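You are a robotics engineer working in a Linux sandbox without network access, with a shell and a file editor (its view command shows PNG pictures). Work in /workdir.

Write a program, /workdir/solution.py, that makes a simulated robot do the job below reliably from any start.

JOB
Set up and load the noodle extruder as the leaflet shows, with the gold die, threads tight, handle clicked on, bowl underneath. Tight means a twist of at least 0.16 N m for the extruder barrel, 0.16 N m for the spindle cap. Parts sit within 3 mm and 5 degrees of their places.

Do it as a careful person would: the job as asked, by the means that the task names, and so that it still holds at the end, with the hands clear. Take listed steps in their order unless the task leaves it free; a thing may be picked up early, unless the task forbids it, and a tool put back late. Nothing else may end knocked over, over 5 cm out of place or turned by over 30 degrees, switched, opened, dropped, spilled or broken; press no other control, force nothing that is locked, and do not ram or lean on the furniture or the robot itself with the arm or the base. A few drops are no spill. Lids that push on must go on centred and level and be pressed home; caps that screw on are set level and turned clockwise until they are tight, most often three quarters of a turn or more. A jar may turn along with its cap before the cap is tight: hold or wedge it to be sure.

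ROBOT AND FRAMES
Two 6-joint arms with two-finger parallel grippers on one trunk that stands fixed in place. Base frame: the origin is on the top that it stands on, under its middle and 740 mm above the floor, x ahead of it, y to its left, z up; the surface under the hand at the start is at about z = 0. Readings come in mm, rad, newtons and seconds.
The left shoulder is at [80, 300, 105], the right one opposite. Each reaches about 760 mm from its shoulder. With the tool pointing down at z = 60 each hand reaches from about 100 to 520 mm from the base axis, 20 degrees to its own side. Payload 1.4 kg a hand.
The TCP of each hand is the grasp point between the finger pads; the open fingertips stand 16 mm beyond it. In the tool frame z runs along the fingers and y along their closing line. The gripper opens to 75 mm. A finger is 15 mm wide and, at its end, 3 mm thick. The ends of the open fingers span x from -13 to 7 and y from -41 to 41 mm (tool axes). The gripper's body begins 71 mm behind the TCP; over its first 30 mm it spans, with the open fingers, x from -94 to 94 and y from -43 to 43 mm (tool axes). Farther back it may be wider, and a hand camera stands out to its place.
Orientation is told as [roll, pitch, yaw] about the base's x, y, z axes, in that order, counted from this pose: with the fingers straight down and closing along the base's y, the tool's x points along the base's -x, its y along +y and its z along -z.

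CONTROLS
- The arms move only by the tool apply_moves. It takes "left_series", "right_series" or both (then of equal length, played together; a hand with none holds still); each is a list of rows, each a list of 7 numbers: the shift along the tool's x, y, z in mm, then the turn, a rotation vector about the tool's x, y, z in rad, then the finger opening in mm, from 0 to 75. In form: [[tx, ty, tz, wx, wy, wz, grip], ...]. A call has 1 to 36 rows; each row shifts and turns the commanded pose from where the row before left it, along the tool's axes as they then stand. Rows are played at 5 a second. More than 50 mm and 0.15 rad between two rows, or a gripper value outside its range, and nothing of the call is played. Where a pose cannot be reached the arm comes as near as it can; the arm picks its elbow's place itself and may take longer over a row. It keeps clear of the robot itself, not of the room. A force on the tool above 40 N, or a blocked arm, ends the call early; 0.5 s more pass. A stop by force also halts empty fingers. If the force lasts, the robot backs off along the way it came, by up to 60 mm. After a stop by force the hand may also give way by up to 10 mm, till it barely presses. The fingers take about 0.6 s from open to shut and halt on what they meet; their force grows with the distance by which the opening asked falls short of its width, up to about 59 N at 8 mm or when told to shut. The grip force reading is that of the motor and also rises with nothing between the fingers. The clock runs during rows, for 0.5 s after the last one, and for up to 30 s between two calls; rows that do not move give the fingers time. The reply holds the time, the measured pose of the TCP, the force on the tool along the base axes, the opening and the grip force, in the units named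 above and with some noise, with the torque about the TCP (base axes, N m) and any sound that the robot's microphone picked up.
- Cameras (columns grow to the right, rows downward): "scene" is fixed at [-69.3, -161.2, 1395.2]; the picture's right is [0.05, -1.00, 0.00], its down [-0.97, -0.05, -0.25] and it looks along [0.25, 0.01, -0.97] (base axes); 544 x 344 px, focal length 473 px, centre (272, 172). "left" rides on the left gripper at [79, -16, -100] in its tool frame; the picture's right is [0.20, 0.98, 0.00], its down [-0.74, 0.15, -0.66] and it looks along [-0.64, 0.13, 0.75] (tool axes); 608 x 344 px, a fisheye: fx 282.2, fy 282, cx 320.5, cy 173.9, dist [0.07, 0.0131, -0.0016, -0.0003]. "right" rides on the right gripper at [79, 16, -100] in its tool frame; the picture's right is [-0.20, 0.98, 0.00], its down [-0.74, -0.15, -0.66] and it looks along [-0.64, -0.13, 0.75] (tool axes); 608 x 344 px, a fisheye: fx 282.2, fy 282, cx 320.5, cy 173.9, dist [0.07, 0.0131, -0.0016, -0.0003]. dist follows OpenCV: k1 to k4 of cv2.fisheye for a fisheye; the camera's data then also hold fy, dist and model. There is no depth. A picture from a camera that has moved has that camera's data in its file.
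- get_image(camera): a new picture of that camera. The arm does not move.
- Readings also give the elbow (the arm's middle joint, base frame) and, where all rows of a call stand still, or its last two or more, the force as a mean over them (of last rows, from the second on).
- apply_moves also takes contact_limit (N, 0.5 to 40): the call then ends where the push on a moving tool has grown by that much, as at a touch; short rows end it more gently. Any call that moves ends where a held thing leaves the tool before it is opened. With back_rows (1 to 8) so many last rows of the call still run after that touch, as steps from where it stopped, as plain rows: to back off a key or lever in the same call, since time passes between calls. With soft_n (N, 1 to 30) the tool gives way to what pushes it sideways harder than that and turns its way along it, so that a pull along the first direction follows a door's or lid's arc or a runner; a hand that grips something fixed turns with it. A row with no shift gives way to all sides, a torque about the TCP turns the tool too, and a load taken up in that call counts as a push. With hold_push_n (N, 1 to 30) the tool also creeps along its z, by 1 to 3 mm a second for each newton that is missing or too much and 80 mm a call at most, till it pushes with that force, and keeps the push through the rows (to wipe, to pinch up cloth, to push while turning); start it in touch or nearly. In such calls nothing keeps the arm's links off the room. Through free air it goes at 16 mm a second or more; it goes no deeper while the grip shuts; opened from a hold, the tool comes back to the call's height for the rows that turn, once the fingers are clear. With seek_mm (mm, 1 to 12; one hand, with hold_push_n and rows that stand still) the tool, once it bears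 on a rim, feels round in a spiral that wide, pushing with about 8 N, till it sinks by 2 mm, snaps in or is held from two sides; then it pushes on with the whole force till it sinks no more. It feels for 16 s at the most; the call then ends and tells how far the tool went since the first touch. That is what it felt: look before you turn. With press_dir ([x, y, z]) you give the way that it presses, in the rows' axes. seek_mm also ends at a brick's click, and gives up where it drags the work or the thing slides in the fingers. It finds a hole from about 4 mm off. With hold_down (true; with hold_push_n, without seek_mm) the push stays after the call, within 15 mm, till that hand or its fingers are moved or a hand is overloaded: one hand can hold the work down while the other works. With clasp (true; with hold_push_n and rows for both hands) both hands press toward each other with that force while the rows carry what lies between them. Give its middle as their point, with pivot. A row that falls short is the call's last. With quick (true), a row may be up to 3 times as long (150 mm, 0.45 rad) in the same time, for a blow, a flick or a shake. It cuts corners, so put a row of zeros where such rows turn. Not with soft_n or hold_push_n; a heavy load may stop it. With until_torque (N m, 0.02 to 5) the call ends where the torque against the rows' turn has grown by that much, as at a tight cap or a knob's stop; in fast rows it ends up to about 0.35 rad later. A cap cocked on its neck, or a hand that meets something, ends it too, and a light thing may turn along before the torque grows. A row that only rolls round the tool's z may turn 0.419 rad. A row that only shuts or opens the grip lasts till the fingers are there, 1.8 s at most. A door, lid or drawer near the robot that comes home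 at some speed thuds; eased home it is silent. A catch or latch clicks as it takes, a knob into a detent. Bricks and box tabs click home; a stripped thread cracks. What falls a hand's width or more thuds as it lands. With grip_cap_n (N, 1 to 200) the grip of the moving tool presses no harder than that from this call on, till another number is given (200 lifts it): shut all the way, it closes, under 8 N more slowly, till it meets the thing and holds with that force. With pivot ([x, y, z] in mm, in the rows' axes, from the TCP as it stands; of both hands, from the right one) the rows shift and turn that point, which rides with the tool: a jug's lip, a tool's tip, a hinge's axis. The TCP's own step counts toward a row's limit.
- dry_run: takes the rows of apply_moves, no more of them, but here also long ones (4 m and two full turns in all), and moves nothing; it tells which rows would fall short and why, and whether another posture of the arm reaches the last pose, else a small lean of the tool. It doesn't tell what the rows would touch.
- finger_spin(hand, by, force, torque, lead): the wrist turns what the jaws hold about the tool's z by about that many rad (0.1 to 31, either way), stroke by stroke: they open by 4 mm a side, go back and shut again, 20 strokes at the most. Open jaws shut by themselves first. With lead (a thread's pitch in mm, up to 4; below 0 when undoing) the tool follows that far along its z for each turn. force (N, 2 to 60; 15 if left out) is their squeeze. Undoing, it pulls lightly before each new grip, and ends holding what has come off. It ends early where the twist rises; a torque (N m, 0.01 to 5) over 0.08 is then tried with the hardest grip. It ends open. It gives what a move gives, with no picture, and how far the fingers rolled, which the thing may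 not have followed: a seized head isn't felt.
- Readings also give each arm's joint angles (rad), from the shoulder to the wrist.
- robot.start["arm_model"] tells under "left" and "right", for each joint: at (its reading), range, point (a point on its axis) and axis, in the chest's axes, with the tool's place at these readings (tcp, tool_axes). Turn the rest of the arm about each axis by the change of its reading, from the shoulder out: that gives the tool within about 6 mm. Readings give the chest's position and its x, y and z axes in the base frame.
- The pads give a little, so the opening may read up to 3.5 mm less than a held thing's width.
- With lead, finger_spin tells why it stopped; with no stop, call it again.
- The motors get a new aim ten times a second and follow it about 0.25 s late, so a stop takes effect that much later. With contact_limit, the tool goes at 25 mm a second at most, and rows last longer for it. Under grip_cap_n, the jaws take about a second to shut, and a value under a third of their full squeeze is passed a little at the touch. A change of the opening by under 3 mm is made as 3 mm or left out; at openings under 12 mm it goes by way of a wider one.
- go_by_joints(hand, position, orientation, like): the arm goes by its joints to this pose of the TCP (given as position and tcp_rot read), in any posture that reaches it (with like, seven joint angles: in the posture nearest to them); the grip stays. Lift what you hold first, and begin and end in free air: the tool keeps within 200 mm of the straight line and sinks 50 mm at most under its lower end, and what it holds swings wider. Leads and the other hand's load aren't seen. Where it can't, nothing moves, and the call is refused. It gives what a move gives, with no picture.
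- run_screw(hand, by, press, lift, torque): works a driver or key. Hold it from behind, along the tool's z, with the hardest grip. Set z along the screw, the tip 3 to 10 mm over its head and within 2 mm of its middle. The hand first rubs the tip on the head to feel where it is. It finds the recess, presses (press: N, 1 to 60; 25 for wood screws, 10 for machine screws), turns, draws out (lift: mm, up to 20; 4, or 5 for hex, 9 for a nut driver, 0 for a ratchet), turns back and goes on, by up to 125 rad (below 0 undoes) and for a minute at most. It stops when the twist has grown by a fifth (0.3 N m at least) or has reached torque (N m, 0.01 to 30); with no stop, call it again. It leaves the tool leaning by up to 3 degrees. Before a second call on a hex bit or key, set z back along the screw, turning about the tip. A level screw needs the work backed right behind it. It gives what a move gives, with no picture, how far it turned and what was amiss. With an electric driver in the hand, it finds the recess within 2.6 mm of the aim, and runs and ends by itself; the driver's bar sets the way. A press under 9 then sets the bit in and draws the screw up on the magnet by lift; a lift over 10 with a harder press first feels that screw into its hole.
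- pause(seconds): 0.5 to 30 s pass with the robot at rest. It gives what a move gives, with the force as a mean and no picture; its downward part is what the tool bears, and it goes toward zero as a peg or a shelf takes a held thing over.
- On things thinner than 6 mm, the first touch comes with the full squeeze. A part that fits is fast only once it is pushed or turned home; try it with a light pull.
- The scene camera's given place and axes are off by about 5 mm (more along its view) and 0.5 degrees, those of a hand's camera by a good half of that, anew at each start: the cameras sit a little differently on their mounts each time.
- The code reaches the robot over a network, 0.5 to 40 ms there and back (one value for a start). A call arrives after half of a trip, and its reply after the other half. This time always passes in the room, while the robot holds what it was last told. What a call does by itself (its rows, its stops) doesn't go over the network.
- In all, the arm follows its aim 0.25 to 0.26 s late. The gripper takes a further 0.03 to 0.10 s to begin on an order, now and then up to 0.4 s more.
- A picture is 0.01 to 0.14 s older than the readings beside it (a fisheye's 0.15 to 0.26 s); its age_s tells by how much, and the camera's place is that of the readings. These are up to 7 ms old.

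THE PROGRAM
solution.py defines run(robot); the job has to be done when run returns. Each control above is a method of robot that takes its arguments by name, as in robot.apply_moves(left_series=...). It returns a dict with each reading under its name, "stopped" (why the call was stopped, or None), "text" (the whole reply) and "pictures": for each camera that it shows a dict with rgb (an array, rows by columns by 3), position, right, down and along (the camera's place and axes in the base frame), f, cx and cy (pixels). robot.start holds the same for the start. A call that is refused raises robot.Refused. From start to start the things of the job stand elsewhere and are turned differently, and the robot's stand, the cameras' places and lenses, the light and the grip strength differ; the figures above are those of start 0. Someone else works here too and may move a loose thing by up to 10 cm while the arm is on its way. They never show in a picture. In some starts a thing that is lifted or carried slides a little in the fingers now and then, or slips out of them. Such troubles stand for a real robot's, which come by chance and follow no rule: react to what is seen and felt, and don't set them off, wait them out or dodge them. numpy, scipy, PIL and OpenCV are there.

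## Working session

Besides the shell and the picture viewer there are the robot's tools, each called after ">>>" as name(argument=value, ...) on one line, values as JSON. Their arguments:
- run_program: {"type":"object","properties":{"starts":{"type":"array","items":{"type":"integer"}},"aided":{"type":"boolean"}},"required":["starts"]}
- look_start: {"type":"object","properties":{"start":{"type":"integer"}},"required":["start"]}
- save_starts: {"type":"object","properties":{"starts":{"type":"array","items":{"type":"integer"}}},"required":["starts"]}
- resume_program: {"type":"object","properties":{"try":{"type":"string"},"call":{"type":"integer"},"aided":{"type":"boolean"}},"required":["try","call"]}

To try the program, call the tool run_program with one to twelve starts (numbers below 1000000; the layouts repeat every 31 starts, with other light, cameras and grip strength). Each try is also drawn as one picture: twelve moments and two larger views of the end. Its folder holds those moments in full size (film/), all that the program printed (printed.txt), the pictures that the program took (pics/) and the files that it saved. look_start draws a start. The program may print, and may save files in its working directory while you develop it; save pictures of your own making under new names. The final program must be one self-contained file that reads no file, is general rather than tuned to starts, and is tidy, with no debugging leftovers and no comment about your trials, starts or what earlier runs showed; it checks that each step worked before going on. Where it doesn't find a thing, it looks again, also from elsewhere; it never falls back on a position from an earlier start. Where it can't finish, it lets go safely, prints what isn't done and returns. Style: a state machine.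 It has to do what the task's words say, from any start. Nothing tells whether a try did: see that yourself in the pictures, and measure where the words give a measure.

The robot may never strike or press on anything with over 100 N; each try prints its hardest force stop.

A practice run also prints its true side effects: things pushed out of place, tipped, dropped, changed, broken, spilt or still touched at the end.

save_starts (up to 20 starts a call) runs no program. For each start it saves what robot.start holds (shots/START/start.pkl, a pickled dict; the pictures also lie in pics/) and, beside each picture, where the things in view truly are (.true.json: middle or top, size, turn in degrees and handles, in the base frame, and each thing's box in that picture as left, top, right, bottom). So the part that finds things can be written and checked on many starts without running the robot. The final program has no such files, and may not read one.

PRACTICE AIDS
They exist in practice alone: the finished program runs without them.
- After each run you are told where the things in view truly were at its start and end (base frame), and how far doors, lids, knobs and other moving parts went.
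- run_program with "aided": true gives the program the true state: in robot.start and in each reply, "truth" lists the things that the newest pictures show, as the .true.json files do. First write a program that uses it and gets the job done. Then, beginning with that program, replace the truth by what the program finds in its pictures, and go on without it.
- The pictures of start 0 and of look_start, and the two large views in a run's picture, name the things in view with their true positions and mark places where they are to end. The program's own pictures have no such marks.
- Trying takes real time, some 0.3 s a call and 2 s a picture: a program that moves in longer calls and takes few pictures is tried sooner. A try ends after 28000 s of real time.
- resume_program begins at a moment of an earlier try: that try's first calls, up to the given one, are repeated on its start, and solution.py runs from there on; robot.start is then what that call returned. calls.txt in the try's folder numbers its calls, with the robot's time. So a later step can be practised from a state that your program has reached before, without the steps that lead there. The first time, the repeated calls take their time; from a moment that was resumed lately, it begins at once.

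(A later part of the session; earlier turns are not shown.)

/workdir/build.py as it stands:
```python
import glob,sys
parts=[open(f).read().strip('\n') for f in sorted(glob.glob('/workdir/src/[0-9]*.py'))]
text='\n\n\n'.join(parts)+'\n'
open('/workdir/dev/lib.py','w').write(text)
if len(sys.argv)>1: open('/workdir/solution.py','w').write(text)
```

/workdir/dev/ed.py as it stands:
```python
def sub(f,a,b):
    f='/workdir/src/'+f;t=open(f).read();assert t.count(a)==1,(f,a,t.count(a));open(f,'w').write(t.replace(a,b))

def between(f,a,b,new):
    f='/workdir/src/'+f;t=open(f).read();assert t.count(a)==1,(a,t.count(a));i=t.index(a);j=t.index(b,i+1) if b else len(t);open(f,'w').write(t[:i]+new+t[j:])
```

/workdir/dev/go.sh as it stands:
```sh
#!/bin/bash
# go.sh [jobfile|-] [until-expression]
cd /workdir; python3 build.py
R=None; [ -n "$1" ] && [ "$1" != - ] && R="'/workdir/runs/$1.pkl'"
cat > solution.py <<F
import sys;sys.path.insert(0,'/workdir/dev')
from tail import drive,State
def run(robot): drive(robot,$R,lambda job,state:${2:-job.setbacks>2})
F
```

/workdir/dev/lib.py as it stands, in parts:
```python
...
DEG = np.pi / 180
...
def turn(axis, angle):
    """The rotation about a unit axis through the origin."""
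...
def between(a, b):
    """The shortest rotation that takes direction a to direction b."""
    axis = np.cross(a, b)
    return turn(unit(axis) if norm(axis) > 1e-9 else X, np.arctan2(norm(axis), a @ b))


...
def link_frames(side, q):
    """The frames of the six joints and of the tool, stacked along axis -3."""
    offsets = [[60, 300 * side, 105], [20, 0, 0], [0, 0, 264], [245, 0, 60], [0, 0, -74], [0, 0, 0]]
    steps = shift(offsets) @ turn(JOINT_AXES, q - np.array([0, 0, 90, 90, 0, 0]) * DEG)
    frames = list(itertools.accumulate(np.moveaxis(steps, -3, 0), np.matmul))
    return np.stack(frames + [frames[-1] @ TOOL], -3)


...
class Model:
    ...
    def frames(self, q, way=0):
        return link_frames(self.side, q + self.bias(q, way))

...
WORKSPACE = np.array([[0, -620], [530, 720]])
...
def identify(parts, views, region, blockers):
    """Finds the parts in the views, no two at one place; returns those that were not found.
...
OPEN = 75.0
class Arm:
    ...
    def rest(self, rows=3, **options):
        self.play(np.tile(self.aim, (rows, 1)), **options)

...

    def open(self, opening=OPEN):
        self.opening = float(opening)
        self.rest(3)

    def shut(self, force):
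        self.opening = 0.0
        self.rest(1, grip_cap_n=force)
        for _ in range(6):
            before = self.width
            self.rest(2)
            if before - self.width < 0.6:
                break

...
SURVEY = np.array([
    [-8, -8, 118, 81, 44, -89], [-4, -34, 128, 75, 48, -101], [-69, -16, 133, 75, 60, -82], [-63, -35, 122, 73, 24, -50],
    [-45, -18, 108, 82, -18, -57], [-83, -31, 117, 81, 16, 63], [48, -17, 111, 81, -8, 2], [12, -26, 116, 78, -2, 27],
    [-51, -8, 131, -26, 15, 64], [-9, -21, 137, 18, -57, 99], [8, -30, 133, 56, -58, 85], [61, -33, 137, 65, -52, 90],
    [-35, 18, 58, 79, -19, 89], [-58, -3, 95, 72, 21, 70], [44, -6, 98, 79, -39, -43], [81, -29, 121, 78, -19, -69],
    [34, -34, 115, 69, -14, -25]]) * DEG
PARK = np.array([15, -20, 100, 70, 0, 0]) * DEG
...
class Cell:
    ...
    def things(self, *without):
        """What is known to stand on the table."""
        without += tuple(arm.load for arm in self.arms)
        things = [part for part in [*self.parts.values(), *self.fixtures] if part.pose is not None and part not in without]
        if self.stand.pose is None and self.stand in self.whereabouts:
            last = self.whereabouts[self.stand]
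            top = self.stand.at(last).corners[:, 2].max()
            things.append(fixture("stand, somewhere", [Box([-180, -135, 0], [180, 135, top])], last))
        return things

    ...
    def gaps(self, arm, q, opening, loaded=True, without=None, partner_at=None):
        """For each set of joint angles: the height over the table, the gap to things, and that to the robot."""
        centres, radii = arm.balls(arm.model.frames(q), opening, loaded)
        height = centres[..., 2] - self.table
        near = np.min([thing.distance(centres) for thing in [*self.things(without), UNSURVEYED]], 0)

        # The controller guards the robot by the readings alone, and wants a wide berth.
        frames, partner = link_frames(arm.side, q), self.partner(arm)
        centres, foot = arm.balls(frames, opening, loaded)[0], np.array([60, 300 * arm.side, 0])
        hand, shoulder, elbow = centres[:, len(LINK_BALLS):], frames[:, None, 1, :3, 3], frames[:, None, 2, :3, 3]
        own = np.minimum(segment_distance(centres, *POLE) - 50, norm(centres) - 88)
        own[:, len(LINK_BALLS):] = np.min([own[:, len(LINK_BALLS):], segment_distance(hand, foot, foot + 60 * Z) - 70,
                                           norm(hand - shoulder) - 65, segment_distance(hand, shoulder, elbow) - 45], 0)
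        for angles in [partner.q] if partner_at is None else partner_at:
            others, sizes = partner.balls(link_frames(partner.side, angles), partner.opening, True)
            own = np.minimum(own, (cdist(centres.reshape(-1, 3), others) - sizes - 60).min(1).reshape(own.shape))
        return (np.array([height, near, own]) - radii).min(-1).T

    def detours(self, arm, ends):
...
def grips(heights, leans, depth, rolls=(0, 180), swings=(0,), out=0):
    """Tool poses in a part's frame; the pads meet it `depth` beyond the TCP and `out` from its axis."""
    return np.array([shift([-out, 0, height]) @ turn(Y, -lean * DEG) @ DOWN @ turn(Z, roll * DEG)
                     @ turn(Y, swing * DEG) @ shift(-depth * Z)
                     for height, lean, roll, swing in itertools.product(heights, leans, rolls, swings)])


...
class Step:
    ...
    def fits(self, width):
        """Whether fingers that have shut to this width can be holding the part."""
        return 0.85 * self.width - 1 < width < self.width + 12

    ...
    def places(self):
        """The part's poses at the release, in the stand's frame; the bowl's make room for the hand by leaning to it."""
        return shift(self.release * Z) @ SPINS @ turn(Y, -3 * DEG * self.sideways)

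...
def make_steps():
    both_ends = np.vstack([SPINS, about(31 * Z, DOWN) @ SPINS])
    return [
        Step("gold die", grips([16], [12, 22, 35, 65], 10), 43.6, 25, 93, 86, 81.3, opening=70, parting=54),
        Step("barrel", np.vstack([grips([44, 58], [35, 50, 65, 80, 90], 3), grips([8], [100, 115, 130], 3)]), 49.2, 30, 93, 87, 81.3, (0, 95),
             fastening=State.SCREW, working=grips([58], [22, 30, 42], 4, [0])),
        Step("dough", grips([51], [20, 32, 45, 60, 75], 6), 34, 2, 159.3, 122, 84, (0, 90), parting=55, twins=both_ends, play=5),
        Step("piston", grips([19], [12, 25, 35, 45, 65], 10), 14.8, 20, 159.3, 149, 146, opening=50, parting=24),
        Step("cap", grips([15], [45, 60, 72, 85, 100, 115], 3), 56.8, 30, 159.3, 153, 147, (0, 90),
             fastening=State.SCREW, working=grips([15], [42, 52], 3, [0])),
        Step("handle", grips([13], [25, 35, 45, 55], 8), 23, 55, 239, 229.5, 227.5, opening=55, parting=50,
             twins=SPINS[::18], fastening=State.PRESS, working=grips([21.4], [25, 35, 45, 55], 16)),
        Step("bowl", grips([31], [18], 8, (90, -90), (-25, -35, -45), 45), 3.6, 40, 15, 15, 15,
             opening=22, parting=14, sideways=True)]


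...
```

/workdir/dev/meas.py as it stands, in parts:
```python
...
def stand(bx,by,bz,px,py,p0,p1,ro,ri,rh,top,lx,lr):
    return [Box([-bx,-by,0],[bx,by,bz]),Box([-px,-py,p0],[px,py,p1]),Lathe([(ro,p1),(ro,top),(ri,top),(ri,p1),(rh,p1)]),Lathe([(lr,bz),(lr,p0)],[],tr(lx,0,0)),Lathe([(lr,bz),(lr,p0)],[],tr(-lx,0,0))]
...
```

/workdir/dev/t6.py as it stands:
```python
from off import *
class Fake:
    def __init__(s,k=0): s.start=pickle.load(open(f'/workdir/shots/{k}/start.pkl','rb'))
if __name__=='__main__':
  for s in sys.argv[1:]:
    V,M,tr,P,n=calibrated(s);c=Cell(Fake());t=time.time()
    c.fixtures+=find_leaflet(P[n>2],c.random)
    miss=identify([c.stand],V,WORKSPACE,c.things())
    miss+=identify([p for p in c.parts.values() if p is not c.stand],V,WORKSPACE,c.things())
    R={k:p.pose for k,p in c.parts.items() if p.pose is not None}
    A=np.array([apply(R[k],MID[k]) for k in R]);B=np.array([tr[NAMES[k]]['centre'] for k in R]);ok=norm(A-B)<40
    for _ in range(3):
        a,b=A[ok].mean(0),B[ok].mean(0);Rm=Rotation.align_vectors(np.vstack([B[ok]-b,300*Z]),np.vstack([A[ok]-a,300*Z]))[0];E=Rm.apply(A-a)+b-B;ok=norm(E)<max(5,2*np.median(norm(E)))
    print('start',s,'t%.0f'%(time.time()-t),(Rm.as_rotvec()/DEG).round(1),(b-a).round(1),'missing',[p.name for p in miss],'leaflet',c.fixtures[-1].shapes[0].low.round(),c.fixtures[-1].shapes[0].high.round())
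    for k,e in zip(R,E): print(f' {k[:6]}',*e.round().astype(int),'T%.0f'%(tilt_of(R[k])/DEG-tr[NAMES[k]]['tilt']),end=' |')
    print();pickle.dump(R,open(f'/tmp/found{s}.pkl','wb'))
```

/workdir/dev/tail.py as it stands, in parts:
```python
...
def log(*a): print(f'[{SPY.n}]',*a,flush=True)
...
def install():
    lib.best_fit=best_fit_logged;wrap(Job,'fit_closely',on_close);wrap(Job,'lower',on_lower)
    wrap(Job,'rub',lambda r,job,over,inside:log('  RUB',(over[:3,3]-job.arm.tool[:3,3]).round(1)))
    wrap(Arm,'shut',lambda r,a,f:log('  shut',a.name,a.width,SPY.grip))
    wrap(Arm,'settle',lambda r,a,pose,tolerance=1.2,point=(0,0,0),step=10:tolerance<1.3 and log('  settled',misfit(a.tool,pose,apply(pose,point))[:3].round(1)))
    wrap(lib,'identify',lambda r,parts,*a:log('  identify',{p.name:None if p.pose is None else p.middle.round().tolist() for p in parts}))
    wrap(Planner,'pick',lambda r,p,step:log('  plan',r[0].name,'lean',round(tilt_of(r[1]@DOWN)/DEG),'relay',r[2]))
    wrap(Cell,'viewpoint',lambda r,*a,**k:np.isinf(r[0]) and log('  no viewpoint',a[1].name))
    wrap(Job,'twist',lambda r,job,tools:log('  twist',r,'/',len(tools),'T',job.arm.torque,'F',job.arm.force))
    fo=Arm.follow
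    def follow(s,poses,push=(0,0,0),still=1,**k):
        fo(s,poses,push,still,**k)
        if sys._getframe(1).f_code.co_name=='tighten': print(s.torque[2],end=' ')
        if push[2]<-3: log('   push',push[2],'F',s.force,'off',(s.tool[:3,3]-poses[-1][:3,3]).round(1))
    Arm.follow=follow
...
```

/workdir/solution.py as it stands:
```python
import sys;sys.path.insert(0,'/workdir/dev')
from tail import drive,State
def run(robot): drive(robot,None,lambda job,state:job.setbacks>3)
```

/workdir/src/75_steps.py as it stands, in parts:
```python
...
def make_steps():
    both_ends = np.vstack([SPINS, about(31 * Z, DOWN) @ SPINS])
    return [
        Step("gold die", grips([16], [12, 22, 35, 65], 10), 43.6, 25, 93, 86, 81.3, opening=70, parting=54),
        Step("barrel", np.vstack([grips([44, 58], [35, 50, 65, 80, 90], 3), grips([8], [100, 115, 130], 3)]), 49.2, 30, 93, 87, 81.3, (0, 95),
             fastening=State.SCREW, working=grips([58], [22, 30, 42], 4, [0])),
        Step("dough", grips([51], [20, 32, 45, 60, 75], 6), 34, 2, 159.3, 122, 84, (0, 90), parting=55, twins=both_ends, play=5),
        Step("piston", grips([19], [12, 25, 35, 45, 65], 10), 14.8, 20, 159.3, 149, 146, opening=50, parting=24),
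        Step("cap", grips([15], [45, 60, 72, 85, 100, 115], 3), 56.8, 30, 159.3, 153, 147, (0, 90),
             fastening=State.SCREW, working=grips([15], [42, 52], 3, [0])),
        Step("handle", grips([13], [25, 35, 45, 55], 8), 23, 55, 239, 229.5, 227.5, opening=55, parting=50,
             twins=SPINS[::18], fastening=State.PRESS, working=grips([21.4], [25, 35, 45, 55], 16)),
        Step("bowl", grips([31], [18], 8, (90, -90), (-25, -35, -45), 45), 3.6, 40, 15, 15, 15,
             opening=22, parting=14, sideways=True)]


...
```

```bash
cd /workdir; cat src/80_job.py
```

```text
# --------------------------------------------------------- the state machine

PITCH = 3.0   # of both threads
TWIST = 0.25  # N m at which a stroke ends; well over the 0.16 asked for


class Job:
    """Each state is the method of its name, and returns the next state."""
    PATIENCE = 12  # setbacks in one step

    def __init__(self, robot):
        self.robot, self.cell = robot, Cell(robot)
        self.planner, self.stand = Planner(self.cell), self.cell.stand
        self.steps, self.arm = make_steps(), self.cell.arms[0]
        self.views = [arm.view(robot.start) for arm in self.cell.arms]
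        self.surveyed, self.setbacks = False, 0
        self.fastened = 0   # how often the present part has been screwed or pressed
        self.tight = False  # whether that ended in a high twist or a click
        self.place, self.way = None, 0  # the held part's pose at the release, in the stand's frame, and its way in

    def advance(self, state):
        try:
            return getattr(self, state.name.lower())()
        except (Setback, self.robot.Refused) as trouble:
            print(f"{state.name}: {trouble}")
            return State.END if state is State.FINISH else State.RECOVER

    @property
    def step(self):
        return self.steps[0]

    @property
    def part(self):
        return self.cell.parts[self.step.name]

    @property
    def helper(self):
        return self.cell.partner(self.arm)

    @property
    def mounted(self):
        """The present part as a shape of the stand, if it is on it."""
        last = self.stand.shapes[-1]
        return last if isinstance(last, Part) and last.name == self.step.name else None

    def resume(self):
        """The state that suits what is known."""
        if not self.steps:
            return State.FINISH
        if not self.surveyed:
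            return State.SURVEY
        if self.stand.pose is None:
            return State.FIND
        if self.arm.load is not None:
            return State.CARRY
        if self.mounted:
            return State.CHECK
        return State.FIND if self.part.pose is None else State.PICK

    # ---- finding things

    def survey(self):
        """Looks at the whole table from above, calibrates the arms by that, and finds the things."""
        cell, views, self.views = self.cell, self.views, []
        for arm in cell.arms:
            arm.take_over()
            for angles in SURVEY * arm.mirror + cell.random.uniform(-3, 3, SURVEY.shape) * DEG * (self.setbacks > 0):
                arm.travel([angles])
                views.append(arm.look())
            arm.travel([PARK * arm.mirror])
        points, seen = calibrate(views, [arm.model for arm in cell.arms])
        for arm in cell.arms:
            learn_table_tint(arm.model, views)
        cell.fixtures = find_leaflet(points[seen > 2], cell.random)
        if identify([self.stand], views, WORKSPACE, cell.things(self.stand)):
            raise Setback("the stand was not found")
        cell.table = self.stand.pose[2, 3]
        identify([part for part in cell.parts.values() if part is not self.stand], views, WORKSPACE, cell.things())
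        self.planner.spots, self.surveyed = bare_spots(views, cell.table), True
        cell.confirm(self.stand, cell.look_at(cell.arms, self.stand.middle + 40 * Z, 300, 50))
        return self.resume()

    def find(self):
        """Looks for the stand or the part around its last place, then all over the table."""
        cell, views = self.cell, []
        part = self.stand if self.stand.pose is None else self.part
        idle = [arm for arm in cell.arms if arm.load is None]
        for arm in idle:
            cell.park(arm)
        if part in cell.whereabouts:
            centre = cell.whereabouts[part][:3, 3] * [1, 1, 0] + 20 * Z
            for _ in range(4):
                views += cell.look_at(idle, centre, 290, 55, [view.eye for view in views])
            identify([part], views, np.clip(centre[:2] + [[-150], [150]], *WORKSPACE), cell.things())
        if part.pose is None:
            for arm in idle:
                cell.park(arm)
            views += [view for arm in idle for view in cell.sweep(arm)]
            if identify([part], views, WORKSPACE, cell.things()):
                raise Setback(f"the {part.name} was not found")
        return self.resume()

    # ---- holding and moving a part

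    def pick(self):
        cell, step, part = self.cell, self.step, self.part
        self.arm, hold, relayed = self.planner.pick(step)
        arm, planned = self.arm, part.pose
        cell.park(self.helper)
        arm.open(step.opening)
        cell.go(arm, arm.model.joints(backed_off(planned @ hold, 65)))
        for distance in (25, 0):
            cell.confirm(part, [arm.look()])
            off = misfit(part.pose, planned, part.middle)
            if norm(off[:3]) > 10 or norm(off[3:]) > 12 * DEG:
                raise Setback(f"the {part.name} lies differently")
            arm.settle(backed_off(part.pose @ hold, distance), 1.2 + distance / 15, step=7)
        arm.shut(step.force)
        if not step.fits(arm.width):
            raise Setback(f"the fingers did not close on the {part.name}")
        arm.load, arm.hold, arm.sounds = part, inverse(hold), ""
        self.fastened, self.tight = 0, False
        arm.glide(shift((6 if self.under_the_plate() else 45) * Z) @ arm.goal, 6)
        self.measure_load(arm.look())
        return State.SET_DOWN if relayed else State.CARRY

    def under_the_plate(self):
        return self.step.sideways and Box([-125, -90, 0], [125, 90, 75]).distance(
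            apply(inverse(self.stand.pose), self.arm.carried.middle)) < 0

    def measure_load(self, view):
        """Finds how the part sits in the fingers, in which it may have shifted or swung."""
        arm, fits = self.arm, []
        wobbles = spin(self.cell.random.normal(0, 5 * DEG, (20, 3)))
        swings = turn(Y, np.array([-12, 12, -24, 24, -36, 36, -50, 50, -70, 70]) * DEG)
        for changes, spread, doubt in ((np.eye(4)[None], (4, 6), 0), (wobbles, (4, 8), 0.04), (swings, (6, 10), 0.1)):
            starts = [[arm.carried.at(pose)] for pose in view.tool @ about(5 * Z, changes) @ arm.hold]
            (support,), (held,) = best_fit(starts, [spread], [view], [0], self.cell.things())
            fits.append((support - doubt, held))
            if support > 0.6:
                break
        merit, held = max(fits, key=first)
        if merit < 0.3 or not self.step.fits(arm.width):
            raise Setback(f"the {held.name} cannot be made out in the fingers")
        arm.hold = inverse(view.tool) @ held.pose

    def lower(self, tool, depth, guided):
        """Lowers the hand from the tool pose, till the depth is reached or it bears on something; returns the depth.

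        Over the first `guided` mm, where nothing can be in the way, the hand is steered back to its line.
        """
        arm, aim = self.arm, 0.0
        while True:
            reached = (tool[:3, 3] - arm.tool[:3, 3])[2]
            if reached > depth - 0.7 or aim > reached + 9 or arm.force[2] > 22:
                return reached
            if reached < guided and aim:
                arm.correct(shift(-aim * Z) @ tool)
            aim += 2 if reached < guided + 6 or reached > depth - 8 else 5
            arm.follow([shift(-aim * Z) @ tool], still=0)

    def let_go(self, opening):
        arm = self.arm
        arm.load = None
        arm.relax()
        arm.open(opening)
        arm.glide(backed_off(arm.goal, 45), 5)

    def set_down(self):
        """Leaves the held part on a bare place of the table, to be taken anew."""
        arm, part = self.arm, self.part
        self.cell.park(self.helper)
        above = shift(35 * Z) @ self.planner.set_down(self.step, arm)
        self.cell.go(arm, arm.model.joints(above))
        arm.settle(shift(-20 * Z) @ above, 2)
        self.lower(arm.goal, 25, 8)
        part.pose = arm.carried.pose
        self.let_go(self.step.opening)
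        self.setbacks += 1
        return self.resume() if self.setbacks < self.PATIENCE else State.FINISH

    def carry(self):
        """Brings the part to just over its entry, while the other hand's camera watches."""
        cell, step, arm = self.cell, self.step, self.arm
        cost, tools = self.planner.on_stand(step, arm, inverse(arm.hold)[None])
        self.way, _, index = np.unravel_index(cost.argmin(), cost.shape)
        there = self.under_the_plate()
        if there:
            index = norm(rotvec(inverse(arm.tool) @ tools[0])).argmin()
        elif cost.min() > 200:
            return State.SET_DOWN
        self.place = step.places[index]
        cell.confirm(self.stand, self.watch(), arm.carried)
        if not there:
            cell.go(arm, arm.model.joints(self.way_in()[0]))
            self.gauge()
            for pose in self.way_in():
                arm.settle(pose, 2, step=6)
        return State.SEAT

    def way_in(self):
        return self.step.ways_in(self.stand.pose, self.stand.pose @ self.place @ inverse(self.arm.hold))[self.way]

    def watch(self, *unlike):
        """A view of the entry by the other hand, from where it is not in the way."""
        arm, poses = self.arm, self.way_in()[::-1]
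        future = arm.model.joints(np.array([*poses, backed_off(poses[0], 45)]))
        target = apply(self.stand.pose, (self.step.entry + 12) * Z)
        return self.cell.look_at([self.helper], target, 190, 25, unlike, [*future[joint_room(future) > -1], arm.q])

    def gauge(self):
        """Measures the held part against the stand, from its own hand's camera and from two places of the other's."""
        arm, side = self.arm, self.helper.look()
        others = [side] if side.shows(arm.carried.middle[None]).all() and norm(side.eye - arm.carried.middle) < 400 else self.watch()
        others += self.watch(*[view.eye for view in others] * 2)
        own = arm.look()
        self.measure_load(own)
        (support, _), (stand, held) = best_fit([[copy(self.stand), arm.carried]], [(5, 3), (0.3, 1.5)], others, [3, 3],
                                               [arm.hand, *self.cell.things(self.stand)])
        if support < 0.42:
            raise Setback("the stand does not match the pictures")
        self.stand.pose = self.fit_closely(stand, held, [own, *others], [arm.hand])
        arm.hold = inverse(own.tool) @ held.pose

    def fit_closely(self, stand, part, views, blockers):
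        """Refines the part together with the top of the assembly, where it goes; returns the stand's pose."""
        high = [shape.corners[:, 2].max() > self.step.entry - 12.5 for shape in stand.shapes]
        top, rest = (replace(stand, shapes=[shape for shape, up in zip(stand.shapes, high) if up == wanted])
                     for wanted in (True, False))
        fit_edges([top, part], [(1, 0.1), (2, 4)], views, [0] + [1] * (len(views) - 1), (3, 2.5, 2, 1.5, 1.5),
                  blockers + [rest] * bool(rest.shapes))
        return top.pose

    def seat(self):
        """Lines the part up, lowers it into its place and lets go."""
        step, arm = self.step, self.arm
        for _ in range(3):
            self.gauge()
            over, foot = self.way_in()[-1], arm.hold[:3, 3]
            miss = norm((apply(over, foot) - apply(arm.tool, foot))[:2])
            arm.settle(over, 0.6, foot, 4)
            if miss < 3:
                break
        if step.sideways:
            arm.settle(shift(-5 * Z) @ over, 0.9, foot, 2)
        else:
            self.insert(over)
        self.mount(self.place)
        if step.fastening is State.PRESS:
            self.push_home(22)
        self.let_go(step.parting)
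        return State.CHECK

    def insert(self, over):
        step = self.step
        depth = step.entry + 7 - step.release
        reached = self.lower(over, depth + 3 * (step.fastening is not State.CHECK), 6)
        if reached < 10:
            self.rub(over, 10)
            reached = self.lower(over, depth, -np.inf)
        if reached < 10:
            raise Setback(f"the {step.name} does not go in")

    def mount(self, place):
        """Notes the part as one with the stand."""
        self.stand.shapes.append(self.part.at(place))
        self.part.pose = self.arm.load = None

    def rub(self, over, inside):
        """Rubs the part lightly to and fro on the rim that it bears on, till it sinks in."""
        arm, rows = self.arm, np.arange(1, 37)
        ahead = unit(over[:3, 2] * [1, 1, 0])
        advance, swing = np.interp(rows, [0, 24, 36], [-5, 6, 0]), np.interp(rows, [0, 24, 36], [5, 5, 0])
        offsets = np.outer(advance, ahead) + np.outer(swing * np.sin(rows * np.pi / 3), np.cross(Z, ahead))
        for chunk in np.split(offsets, 12):
            arm.follow(shift(chunk - 15 * Z) @ over, -2 * Z, still=0)
            if (over[:3, 3] - arm.tool[:3, 3])[2] > inside + 0.5:
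                return

    # ---- fastening and checking

    def screw(self):
        """Turns the part clockwise, stroke by stroke, till the fingers slip at well over the twist asked for."""
        cell, step = self.cell, self.step
        self.arm, grip, angles = self.planner.stroke(step)
        arm, origin = self.arm, self.stand.pose
        circle = origin @ shift((step.release - 2) * Z) @ turn(Z, angles) @ grip
        cell.park(self.helper)
        arm.open()
        cell.go(arm, arm.model.joints(backed_off(circle[0], 40)))
        self.fastened, self.tight, snug = self.fastened + 1, False, False
        for stroke in range(12):
            cell.confirm(self.stand, [arm.look()])
            tools = shift(apply(self.stand.pose, step.entry * Z) - apply(origin, step.entry * Z)) @ circle
            arm.settle(tools[0], 1.2)
            arm.shut(max(20, 3 * stroke))
            if not step.fits(arm.width):
                raise Setback(f"the fingers did not close on the {step.name}")
            if snug:
                turned, self.tight = self.tighten(tools)
                snug = turned < len(tools)
            else:
                turned = self.twist(tools)
                snug = turned < len(tools)
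            self.mounted.pose[2, 3] = max(step.seat, self.mounted.pose[2, 3] - PITCH * turned * 5 / 360)
            arm.open()
            if self.tight:
                self.let_go(OPEN)
                return State.CHECK
            arm.follow([*tools[turned - 1:0:-2], tools[0]])
        raise Setback(f"the {step.name} does not get tight")

    def tighten(self, tools):
        """Turns on in small steps till the twist is high; returns how many poses were passed, and whether it is."""
        arm, readings = self.arm, [0, 0]
        for count, (a, b) in enumerate(zip(tools, tools[1:9]), 2):
            for pose in line(a, b, 15):
                arm.follow([pose], still=0)
                readings.append(arm.torque[2])
                if min(readings[-2:]) > 0.3 or min(readings[-4:]) > TWIST:
                    return count, True
        return count, False

    def twist(self, tools):
        """Follows the stroke till the twist rises; returns how many of its poses were passed."""
        try:
            self.arm.follow(tools[1:], until_torque=TWIST)
        except Setback as stop:
            if "torque" not in str(stop):
                raise
            return max(1, norm(rotvec(inverse(self.arm.tool) @ tools)).argmin())
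        return len(tools)

    def push_home(self, most):
        """Pushes down harder and harder, till the click is heard or the fingers slide; returns the force."""
        arm, pose = self.arm, self.arm.tool
        for force in range(4, most + 1, 3):
            arm.follow([pose], -force * Z)
            self.tight = "snap" in arm.sounds or "click" in arm.sounds
            if self.tight or norm(arm.tool[:3, 3] - pose[:3, 3]) > 5 + force / 4:
                break
        arm.follow([pose], -force / 2 * Z)
        return force

    def press(self):
        """Presses the handle home with the tips of the shut fingers."""
        cell, step = self.cell, self.step
        self.arm, tool = self.planner.poke(step, self.stand.pose @ self.mounted.pose)
        arm, origin = self.arm, self.stand.pose
        cell.park(self.helper)
        arm.shut(20)
        cell.go(arm, arm.model.joints(shift(35 * Z) @ tool))
        cell.confirm(self.stand, [arm.look()])
        above = shift(apply(self.stand.pose, step.entry * Z) - apply(origin, step.entry * Z) + 7 * Z) @ tool
        arm.settle(above, 1, 16 * Z)
        self.fastened += 1
        arm.sounds = ""
        if self.lower(above, 14, 5) < 11 and self.push_home(34) > 30 and self.fastened > 1:
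            self.tight = True
        self.let_go(0)
        arm.open()
        return State.CHECK

    def check(self):
        """Measures how the part sits on the assembly, and goes on to fasten it, to the next step, or to mend it."""
        cell, step, part, stand = self.cell, self.step, self.part, self.stand
        loose = step.fastening is not State.CHECK and not self.tight
        target, views = apply(stand.pose, (step.entry + 10) * Z), []
        for _ in range(2):
            for arm, elevation in ((self.arm, 50), (self.helper, 25)):
                views += cell.look_at([arm], target, 190, elevation, [view.eye for view in views])
            cell.confirm(stand, views)
            support, offset = self.measure_mounted(views)
            aside, height = norm(apply(offset, part.centre * Z)[:2]), offset[2, 3]
            right = (support > 0.35 and aside < step.play and tilt_of(offset) < 4 * DEG
                     and height < (step.release if loose else step.seat) + 3)
            if right:
                break
        stand.shapes.pop()
        if support < 0.35:
            cell.lose(part, stand.pose)
            raise Setback(f"the {step.name} is not on the stand")
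        if not right and not self.fastened:
            part.pose = stand.pose @ offset
            raise Setback(f"the {step.name} does not sit right")
        level = np.clip(height, step.seat, step.release) if loose else step.seat
        self.mount(shift(level * Z) @ turn(Z, heading_of(offset[:3, 0])))
        if loose or not right:
            return step.fastening if self.fastened < 4 else State.FINISH
        self.steps.pop(0)
        self.setbacks = 0
        return self.resume()

    def measure_mounted(self, views):
        """How well the part just mounted matches the views, and its pose in the stand's frame."""
        step, stand, expected = self.step, self.stand, self.mounted.pose
        beneath = replace(stand, shapes=stand.shapes[:-1])
        spun = shift(-expected[:3, 3]) @ expected
        level = [expected, *shift(np.outer([step.seat, step.seat + 6], Z)) @ spun]
        cocked = shift(step.entry * Z) @ SPINS[::6] @ turn(Y, 14 * DEG) @ inverse(SPINS[::6]) @ spun
        for starts in (level, [*level, *cocked]):
            options = [[copy(beneath), self.part.at(stand.pose @ start)] for start in starts]
            (_, support), (fitted, part) = best_fit(options, [(3, 2), (4, 6)], views, [0] + [2] * (len(views) - 1),
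                                                    self.cell.things(stand))
            if support > 0.5:
                break
        stand.pose = self.fit_closely(fitted, part, views, [])
        return support, inverse(stand.pose) @ part.pose

    # ---- trouble and the end

    def recover(self):
        """Takes stock of what the hand holds, and gets it clear of the things."""
        arm, cell = self.arm, self.cell
        self.setbacks += 1
        if self.setbacks >= self.PATIENCE:
            return State.FINISH
        if not self.surveyed:
            return State.SURVEY
        arm.relax()
        if arm.load is not None and not self.step.fits(arm.width):
            dropped = arm.carried
            if self.stand.pose is not None and norm((dropped.middle - self.stand.middle)[:2]) < 15:
                self.mount(self.step.places[0])
            else:
                cell.lose(arm.load, dropped.pose)
                arm.load = None
        close = self.stand.pose is not None and cell.gaps(arm, arm.q[None], arm.width)[0, :2].min() < 20
        if arm.load is None and close:
            self.let_go(min(OPEN, max(arm.opening, arm.width + 14)))
        elif close and not self.under_the_plate():
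            arm.glide(shift(45 * Z) @ arm.goal, 6)
        return self.resume()

    def finish(self):
        """Tells what is not done, puts down what is held, and takes the hands away."""
        for step in self.steps:
            print(f"not done: {step.name}")
        if self.arm.load is not None:
            try:
                self.set_down()
            except Setback:
                self.lower(self.arm.tool, self.arm.tool[2, 3], 0)
                self.let_go(self.step.opening)
        for arm in self.cell.arms if self.surveyed else ():
            self.cell.park(arm)
        return State.END


def run(robot):
    job, state = Job(robot), State.SURVEY
    while state is not State.END:
        state = job.advance(state)
```

```bash
cd /workdir/dev; cat > p1.py <<'EOF'
from ed import *
between('60_arm.py','    def open(self','    def shut(self','''    def open(self, opening=OPEN):
        """Opens the fingers and waits for them. A low cap on their force is lifted only once they have eased."""
        self.opening = float(opening)
        self.rest(1)
        for _ in range(4):
            self.rest(2, grip_cap_n=25)
            if self.width > opening - 4:
                break

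''')
sub('70_cell.py','if self.stand.pose is None and self.stand in self.whereabouts:','if self.stand.pose is None and self.stand in self.whereabouts and self.stand not in without:')
sub('80_job.py','np.clip(centre[:2] + [[-150], [150]], *WORKSPACE), cell.things())','np.clip(centre[:2] + [[-150], [150]], *WORKSPACE), cell.things(part))')
sub('80_job.py','if identify([part], views, WORKSPACE, cell.things()):','if identify([part], views, WORKSPACE, cell.things(part)):')
sub('70_cell.py','''        return (np.array([height, near, own]) - radii).min(-1).T
''','''        # Over the shoulder's upright axis, the controller would swing the whole arm round.
        outreach = ((frames[:, 4, :3, 3] - foot) * frames[:, 0, :3, 0]).sum(1)
        own = np.minimum(own, outreach[:, None] - 60 + radii)
        return (np.array([height, near, own]) - radii).min(-1).T
''')
sub('75_steps.py','return 0.85 * self.width - 1 < width','return 0.85 * self.width - 2 < width')
sub('75_steps.py','grips([31], [18], 8, (90, -90), (-25, -35, -45), 45)','grips([25], [27], 8, (90, -90), (-30, -40), 42.5)')
sub('75_steps.py','turn(Y, -3 * DEG * self.sideways)','turn(Y, -4 * DEG * self.sideways)')
EOF
python3 p1.py; cd ..; python3 build.py; cd dev; python3 -c "
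from lib import *
for q in [*SURVEY,PARK]:
    f=link_frames(1,q);print(round(((f[4,:3,3]-f[0,:3,3])*f[0,:3,0]).sum()),end=' ')
"; cat t19.py; sed -i "s/    wrap(Arm,'shut'/    wrap(Arm,'open',lambda r,a,o=OPEN:abs(a.width-o)>3 and log('  OPEN',o,a.width))\n    wrap(Arm,'shut'/" tail.py
```

```text
220 135 177 135 194 141 198 165 295 225 167 143 356 274 251 152 142 198 from off import *
from t6 import Fake
rng=np.random.default_rng(int(sys.argv[1]))
def cell_of(k):
    tr={t['name']:t for f in glob.glob(f'/workdir/shots/{k}/pics/*.true.json') for t in (lambda j:j if isinstance(j,list) else j['things'])(json.load(open(f)))}
    c=Cell(Fake(k))
    for name,p in c.parts.items():
        if NAMES[name] not in tr: continue
        t=tr[NAMES[name]];hd=t['yaw']*DEG if not p.round else rng.uniform(0,6.3)
        R=turn(Z,hd)@turn(Y,t['tilt']*DEG);p.pose=shift(t['centre'])@R@shift(-np.array(MID[name],float))
    t=tr['noodle extruder leaflet'];L=shift(np.array(t['centre'])*[1,1,0])@turn(Z,t['yaw']*DEG)@shift(-96*Y)@turn(X,60*DEG)
    c.fixtures=[fixture('leaflet',[Box([-225,-50,-60],[225,320,2])],L)];return c,tr
if __name__=='__main__':
  for k in sys.argv[2:]:
    c,tr=cell_of(k);P=Planner(c);g=ground_grid(np.array([[130,-330],[450,600]]),20).reshape(-1,3)
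    ok=np.ones(len(g),bool)
    for b in('extruder parts board','dough board'):
        if b in tr: t=tr[b];ok&=Box([-165,-65,-9],[165,65,9]).distance(apply(inverse(shift(t['centre'])@turn(Z,t['yaw']*DEG)),g))>50
    P.spots=g[ok];out=[];t0=time.time()
    for st in make_steps():
        p=c.parts[st.name]
        if p.pose is not None:
            here,home=P.by_arm(st,p.pose),P.by_arm(st);tot=here+home;i=np.unravel_index(tot.argmin(),tot.shape)
            try: arm,tool,rel=P.pick(st);s=f'{st.name[:4]} {arm.name[0]}{i[1]} {tot.min():.1f}'+(' RELAY' if rel else '')
            except Setback as e: s=f'{st.name[:4]} FAIL({here.min():.1f},{home.min():.1f})'
        else: s=st.name[:4]+' ?'
        c.stand.shapes.append(p.at(shift(st.seat*Z)@turn(Z,np.pi/2)));p.pose=None
        if st.fastening is State.SCREW:
            try: a,gr,an=P.stroke(st);s+=f' s{a.name[0]}{len(an)*5}'
            except Setback: s+=' NOSTROKE'
        out.append(s)
    print(k,c.stand.pose[:2,3].round(),'%.0fs'%(time.time()-t0),' | '.join(out),flush=True)
```

```bash
cd /workdir/dev; ls ../shots | tr '\n' ' '; python3 - <<'EOF'
from ed import *
sub('75_steps.py','(-30, -40), 42.5','(-40,), 42.5')
sub('75_steps.py','grips([13], [25, 35, 45, 55], 8)','grips([13], [25, 30, 35, 45, 55], 8)')
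EOF
cd ..; python3 build.py; cd dev; (python3 t19.py 1 $(seq 0 15) > /tmp/a.txt & python3 t19.py 1 $(seq 16 30) > /tmp/b.txt; wait); cat /tmp/a.txt /tmp/b.txt | cut -c1-220
```

```text
0 1 10 100 101 102 103 104 105 106 107 108 109 11 110 111 112 113 114 115 116 117 118 119 12 13 14 15 16 17 18 19 2 20 21 22 23 24 25 26 27 28 29 3 30 4 5 6 7 8 9 0 [305. -34.] 3s gold l4 1.8 | barr l8 2.7 sr140 | doug r4 1.3 | pist r4 1.2 | cap l8 2.0 sr135 | hand r6 3.4 | bowl r1 1.3
1 [281. 152.] 3s gold l0 1.9 | barr l5 1.7 sl140 | doug r4 1.4 | pist l6 2.1 | cap l6 2.5 sl125 | hand l6 3.0 | bowl r1 1.5
2 [298.  13.] 3s gold l4 1.8 | barr l5 1.4 sl140 | doug r4 1.3 | pist r6 1.2 | cap l6 1.3 sl135 | hand r4 5.9 | bowl r1 1.4
3 [295.   5.] 3s gold l5 3.5 | barr l18 1.5 sr140 | doug r4 1.3 | pist r4 1.4 | cap l2 1.0 sl135 | hand r4 4.4 | bowl r1 1.4
4 [261. -61.] 10s gold l4 1.7 | barr l0 inf RELAY sr140 | doug r4 1.2 | pist r4 1.4 | cap r5 3.0 sl130 | hand r6 3.8 | bowl r0 1.9
5 [267. 203.] 2s gold l4 1.9 | barr l14 1.3 sl125 | doug l8 2.4 | pist l6 1.3 | cap l4 1.5 sl115 | hand l6 2.2 | bowl r0 1.3
6 [283.  47.] 3s gold l2 2.0 | barr l13 1.1 sl140 | doug r4 1.2 | pist r6 1.3 | cap l6 1.8 sr130 | hand l6 3.7 | bowl r0 1.5
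7 [324.  10.] 3s gold l4 1.7 | barr l18 1.7 sl140 | doug r4 1.2 | pist r4 1.3 | cap l8 9.2 sr135 | hand r4 5.9 | bowl r1 1.3
8 [295. 105.] 3s gold l4 1.9 | barr l3 1.5 sl145 | doug r4 1.2 | pist r6 1.2 | cap l3 1.7 sl130 | hand l6 3.5 | bowl r1 1.2
9 [263.   1.] 3s gold l4 1.8 | barr l16 5.5 sr145 | doug r4 1.2 | pist r2 1.8 | cap l6 1.4 sr135 | hand r4 5.8 | bowl r1 1.8
10 [302. 210.] 2s gold l2 1.8 | barr l4 1.6 sl140 | doug l8 1.8 | pist l6 1.4 | cap l3 1.3 sl120 | hand l6 2.7 | bowl r1 1.3
11 [212.  72.] 3s gold l5 2.6 | barr l3 1.1 sl140 | doug l7 3.3 | pist r4 1.3 | cap l6 1.7 sr135 | hand l6 4.9 | bowl r0 1.8
12 [257.  29.] 3s gold l4 1.8 | barr l8 2.0 sl145 | doug r4 1.2 | pist r6 1.4 | cap l4 1.3 sl135 | hand r4 6.8 | bowl r0 1.7
13 [299. -92.] 3s gold l2 2.1 | barr l3 2.7 sr140 | doug r4 1.2 | pist r6 1.3 | cap l6 1.1 sl130 | hand r6 1.8 | bowl r1 1.6
14 [279.  44.] 3s gold l0 2.3 | barr r8 3.3 sl140 | doug r4 1.2 | pist r4 1.3 | cap l4 1.8 sr135 | hand l6 4.3 | bowl r0 2.1
15 [267.   3.] 10s gold l2 1.9 | barr l0 inf RELAY sr140 | doug r4 1.2 | pist r4 1.4 | cap l6 1.5 sr130 | hand r4 5.4 | bowl r1 1.5
16 [305. 184.] 10s gold l4 1.8 | barr l0 inf RELAY sl140 | doug r6 1.8 | pist r6 1.5 | cap l4 1.3 sl125 | hand l6 2.5 | bowl r1 1.3
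17 [295. 205.] 2s gold l2 1.9 | barr l16 3.0 sl140 | doug r6 1.4 | pist l6 1.9 | cap l4 1.5 sl120 | hand l6 2.2 | bowl r1 1.7
18 [274.  20.] 4s gold l2 1.8 | barr l3 1.3 sl140 | doug r4 1.2 | pist r6 1.2 | cap l6 1.8 sl135 | hand r0 inf RELAY | bowl r1 1.9
19 [319. 212.] 6s gold l2 1.8 | barr l6 2.2 sl140 | doug l4 1.2 | pist l4 1.7 | cap l0 inf RELAY sl125 | hand l6 2.2 | bowl r1 1.4
20 [281. 171.] 3s gold l2 1.9 | barr l16 1.7 sl135 | doug r4 1.3 | pist l6 1.2 | cap l5 3.4 sl120 | hand l6 2.8 | bowl r1 1.3
21 [269. 103.] 3s gold l2 1.9 | barr l5 2.6 sl140 | doug r4 1.1 | pist l6 2.3 | cap l2 1.1 sr130 | hand r6 3.2 | bowl r1 1.4
22 [ 298. -115.] 3s gold l4 2.6 | barr l3 1.2 sr140 | doug r4 1.3 | pist r4 1.4 | cap l6 1.1 sr130 | hand r6 2.0 | bowl r1 1.7
23 [282. 208.] 2s gold l4 2.0 | barr l16 2.2 sl130 | doug l7 2.5 | pist l4 1.6 | cap l6 2.3 sl120 | hand l6 3.5 | bowl r1 1.1
24 [320. 195.] 2s gold l2 2.0 | barr l4 1.2 sl145 | doug l4 1.2 | pist l4 2.5 | cap l3 1.5 sl125 | hand l6 2.6 | bowl r1 1.3
25 [280.  71.] 3s gold l2 1.8 | barr l4 1.1 sl140 | doug r4 1.4 | pist r4 1.3 | cap l4 2.5 sr130 | hand l6 4.1 | bowl r1 1.7
26 [330. 222.] 2s gold l2 1.9 | barr l4 1.5 sl140 | doug l4 1.3 | pist l6 1.2 | cap l3 1.2 sl130 | hand l6 2.2 | bowl r1 1.2
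27 [266. 109.] 10s gold l2 1.9 | barr l0 inf RELAY sl140 | doug r4 1.2 | pist r6 1.2 | cap l4 1.4 sr130 | hand l6 4.3 | bowl r1 1.6
28 [329. 105.] 2s gold l2 1.9 | barr l16 1.4 sl140 | doug r8 1.4 | pist r6 1.2 | cap l5 1.6 sl130 | hand l6 2.9 | bowl r1 1.3
29 [270. 209.] 2s gold l2 1.9 | barr l6 5.6 sl130 | doug l4 1.4 | pist l6 1.7 | cap l3 2.9 sl110 | hand l6 3.4 | bowl r1 1.4
30 [230. -49.] 3s gold l4 1.9 | barr l3 1.4 sl140 | doug r2 1.9 | pist r4 1.4 | cap l6 1.4 sl135 | hand r4 4.2 | bowl r0 1.7
```

```bash
cd /workdir; dev/go.sh 035_start53/jobs/372 'job.setbacks>4'; free -m; nproc; cat > dev/log.sh <<'EOF'
#!/bin/bash
# log.sh RUN : compact log
grep -vE "fit#|settled|push|twist|CLOSE|shut|lower|plan|identify|heard" /workdir/runs/$1/out.txt | cut -c1-150 | awk '/==/{printf "%s%s:%s ", $1,$3,substr($4,1,3);next}{print "\n" $0}'
EOF
chmod +x dev/log.sh; (while true; do echo $(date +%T) $(free -m | awk '/Mem/{print $3}') $(ps -eo rss,cmd | grep -c '[p]ython'); sleep 30; done > /tmp/mem.log 2>&1 &) 
```

```text
               total        used        free      shared  buff/cache   available
Mem:            3984         357        3448          13         408        3627
Swap:              0           0           0
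2
```

>>> resume_program(try="035_start53", call=372, aided=true)

```text
start 53: the program ran to its end; ended at 1884 s after 520 calls; force stops 0; side effects: none; picture: runs/037_start53/film.png
truly, at the start (base frame, mm): noodle extruder stand middle [293.0, -115.0, 47.0], turned -85.0 degrees; round hole die middle [221.0, 261.0, 15.0], turned 96.0 degrees; buckwheat dough roll middle [358.0, -255.0, 39.0], turned 166.0 degrees; extruder piston middle [247.0, -326.0, 16.0], turned 70.0 degrees; blue noodle bowl middle [399.0, -546.0, 23.0], turned 22.0 degrees; extruder barrel middle [381.0, 61.0, 32.0], turned 28.0 degrees; spindle cap middle [349.0, 193.0, 37.0], turned -70.0 degrees; spindle handle middle [324.0, -400.0, 19.0], turned -94.0 degrees; slotted die middle [305.0, 335.0, 19.0], turned -97.0 degrees; dough board middle [324.0, -394.0, 4.0], turned -94.0 degrees; extruder parts board middle [300.0, 207.0, 4.0], turned -97.0 degrees; noodle extruder leaflet middle [545.0, -123.0, 133.0], turned -91.0 degrees; purple towel middle [641.0, -540.0, 23.0], its own corners [[645.0, -459.0, 3.0], [530.0, -557.0, 9.0], [741.0, -599.0, 3.0], [609.0, -466.0, 48.0]], 27% lying open
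truly, at the end (base frame, mm): noodle extruder stand middle [270.0, -148.0, 49.0], turned -61.0 degrees; blue noodle bowl middle [277.0, -144.0, 38.0], turned 91.0 degrees; extruder barrel middle [273.0, -144.0, 123.0], turned 11.0 degrees; spindle cap middle [272.0, -142.0, 197.0], turned -155.0 degrees; spindle handle middle [272.0, -140.0, 242.0], turned 38.0 degrees; slotted die middle [305.0, 335.0, 19.0], turned -97.0 degrees; dough board middle [324.0, -394.0, 4.0], turned -94.0 degrees; extruder parts board middle [300.0, 207.0, 4.0], turned -97.0 degrees; noodle extruder leaflet middle [545.0, -123.0, 133.0], turned -91.0 degrees; purple towel middle [641.0, -540.0, 23.0], its own corners [[645.0, -459.0, 3.0], [530.0, -557.0, 9.0], [741.0, -599.0, 3.0], [609.0, -466.0, 48.0]], 27% lying open
```

```bash
cd /workdir; dev/log.sh 037_start53; echo; cat runs/037_start53/printed.txt | head; tail -3 /tmp/mem.log; sort -k2 -n /tmp/mem.log | tail -1
```

```text
[372]SEAT:dou 
[401]   OPEN 55 41.5
[402]CHECK:dou [409]PICK:pis [426]CARRY:pis [442]SEAT:pis [470]CHECK:pis [476]PICK:cap [493]CARRY:cap [511]SEAT:cap [542]CHECK:cap [549]SCREW:cap 
[629]   STOP stopped in row 4 (left hand): the torque grew by the amount asked; the commanded pose is now the measured one [-0.15, -0.06, -0.27] [0.02
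0.37[649]:== [656]PICK:han [671]CARRY:han [688]SEAT:han [724]CHECK:han [732]PICK:bow [750]CARRY:bow [773]SEAT:bow [797]CHECK:bow 
CHECK: the bowl does not sit right
[812]RECOVER:bow [813]PICK:bow [839]CARRY:bow [842]SEAT:bow [882]CHECK:bow [889]FINISH:t=1 
[891]   TRUTH moved noodle extruder stand [293.0, -115.0, 47.0] -> [270.0, -148.0, 49.0] -86.0 -61.0

[891]   TRUTH moved round hole die [298.0, -115.0, 92.0] -> [273.0, -145.0, 95.0] 14.0 38.0

[891]   TRUTH moved buckwheat dough roll [298.0, -114.0, 115.0] -> [272.0, -143.0, 118.0] 133.0 158.0

[891]   TRUTH moved extruder piston [298.0, -115.0, 158.0] -> [272.0, -143.0, 161.0] 50.0 75.0

[891]   TRUTH moved blue noodle bowl [300.0, -113.0, 35.0] -> [277.0, -144.0, 38.0] 66.0 91.0

[891]   TRUTH moved extruder barrel [298.0, -114.0, 120.0] -> [273.0, -144.0, 123.0] -18.0 11.0

[891]   TRUTH moved spindle cap [298.0, -114.0, 193.0] -> [272.0, -142.0, 197.0] 81.0 -155.0

[891]   TRUTH moved spindle handle [298.0, -114.0, 239.0] -> [272.0, -140.0, 242.0] -86.0 38.0

[892] END [] t=1884 real=1517

17:22:00 366 2
17:22:30 382 1
17:23:00 359 1
17:19:29 453 5
```

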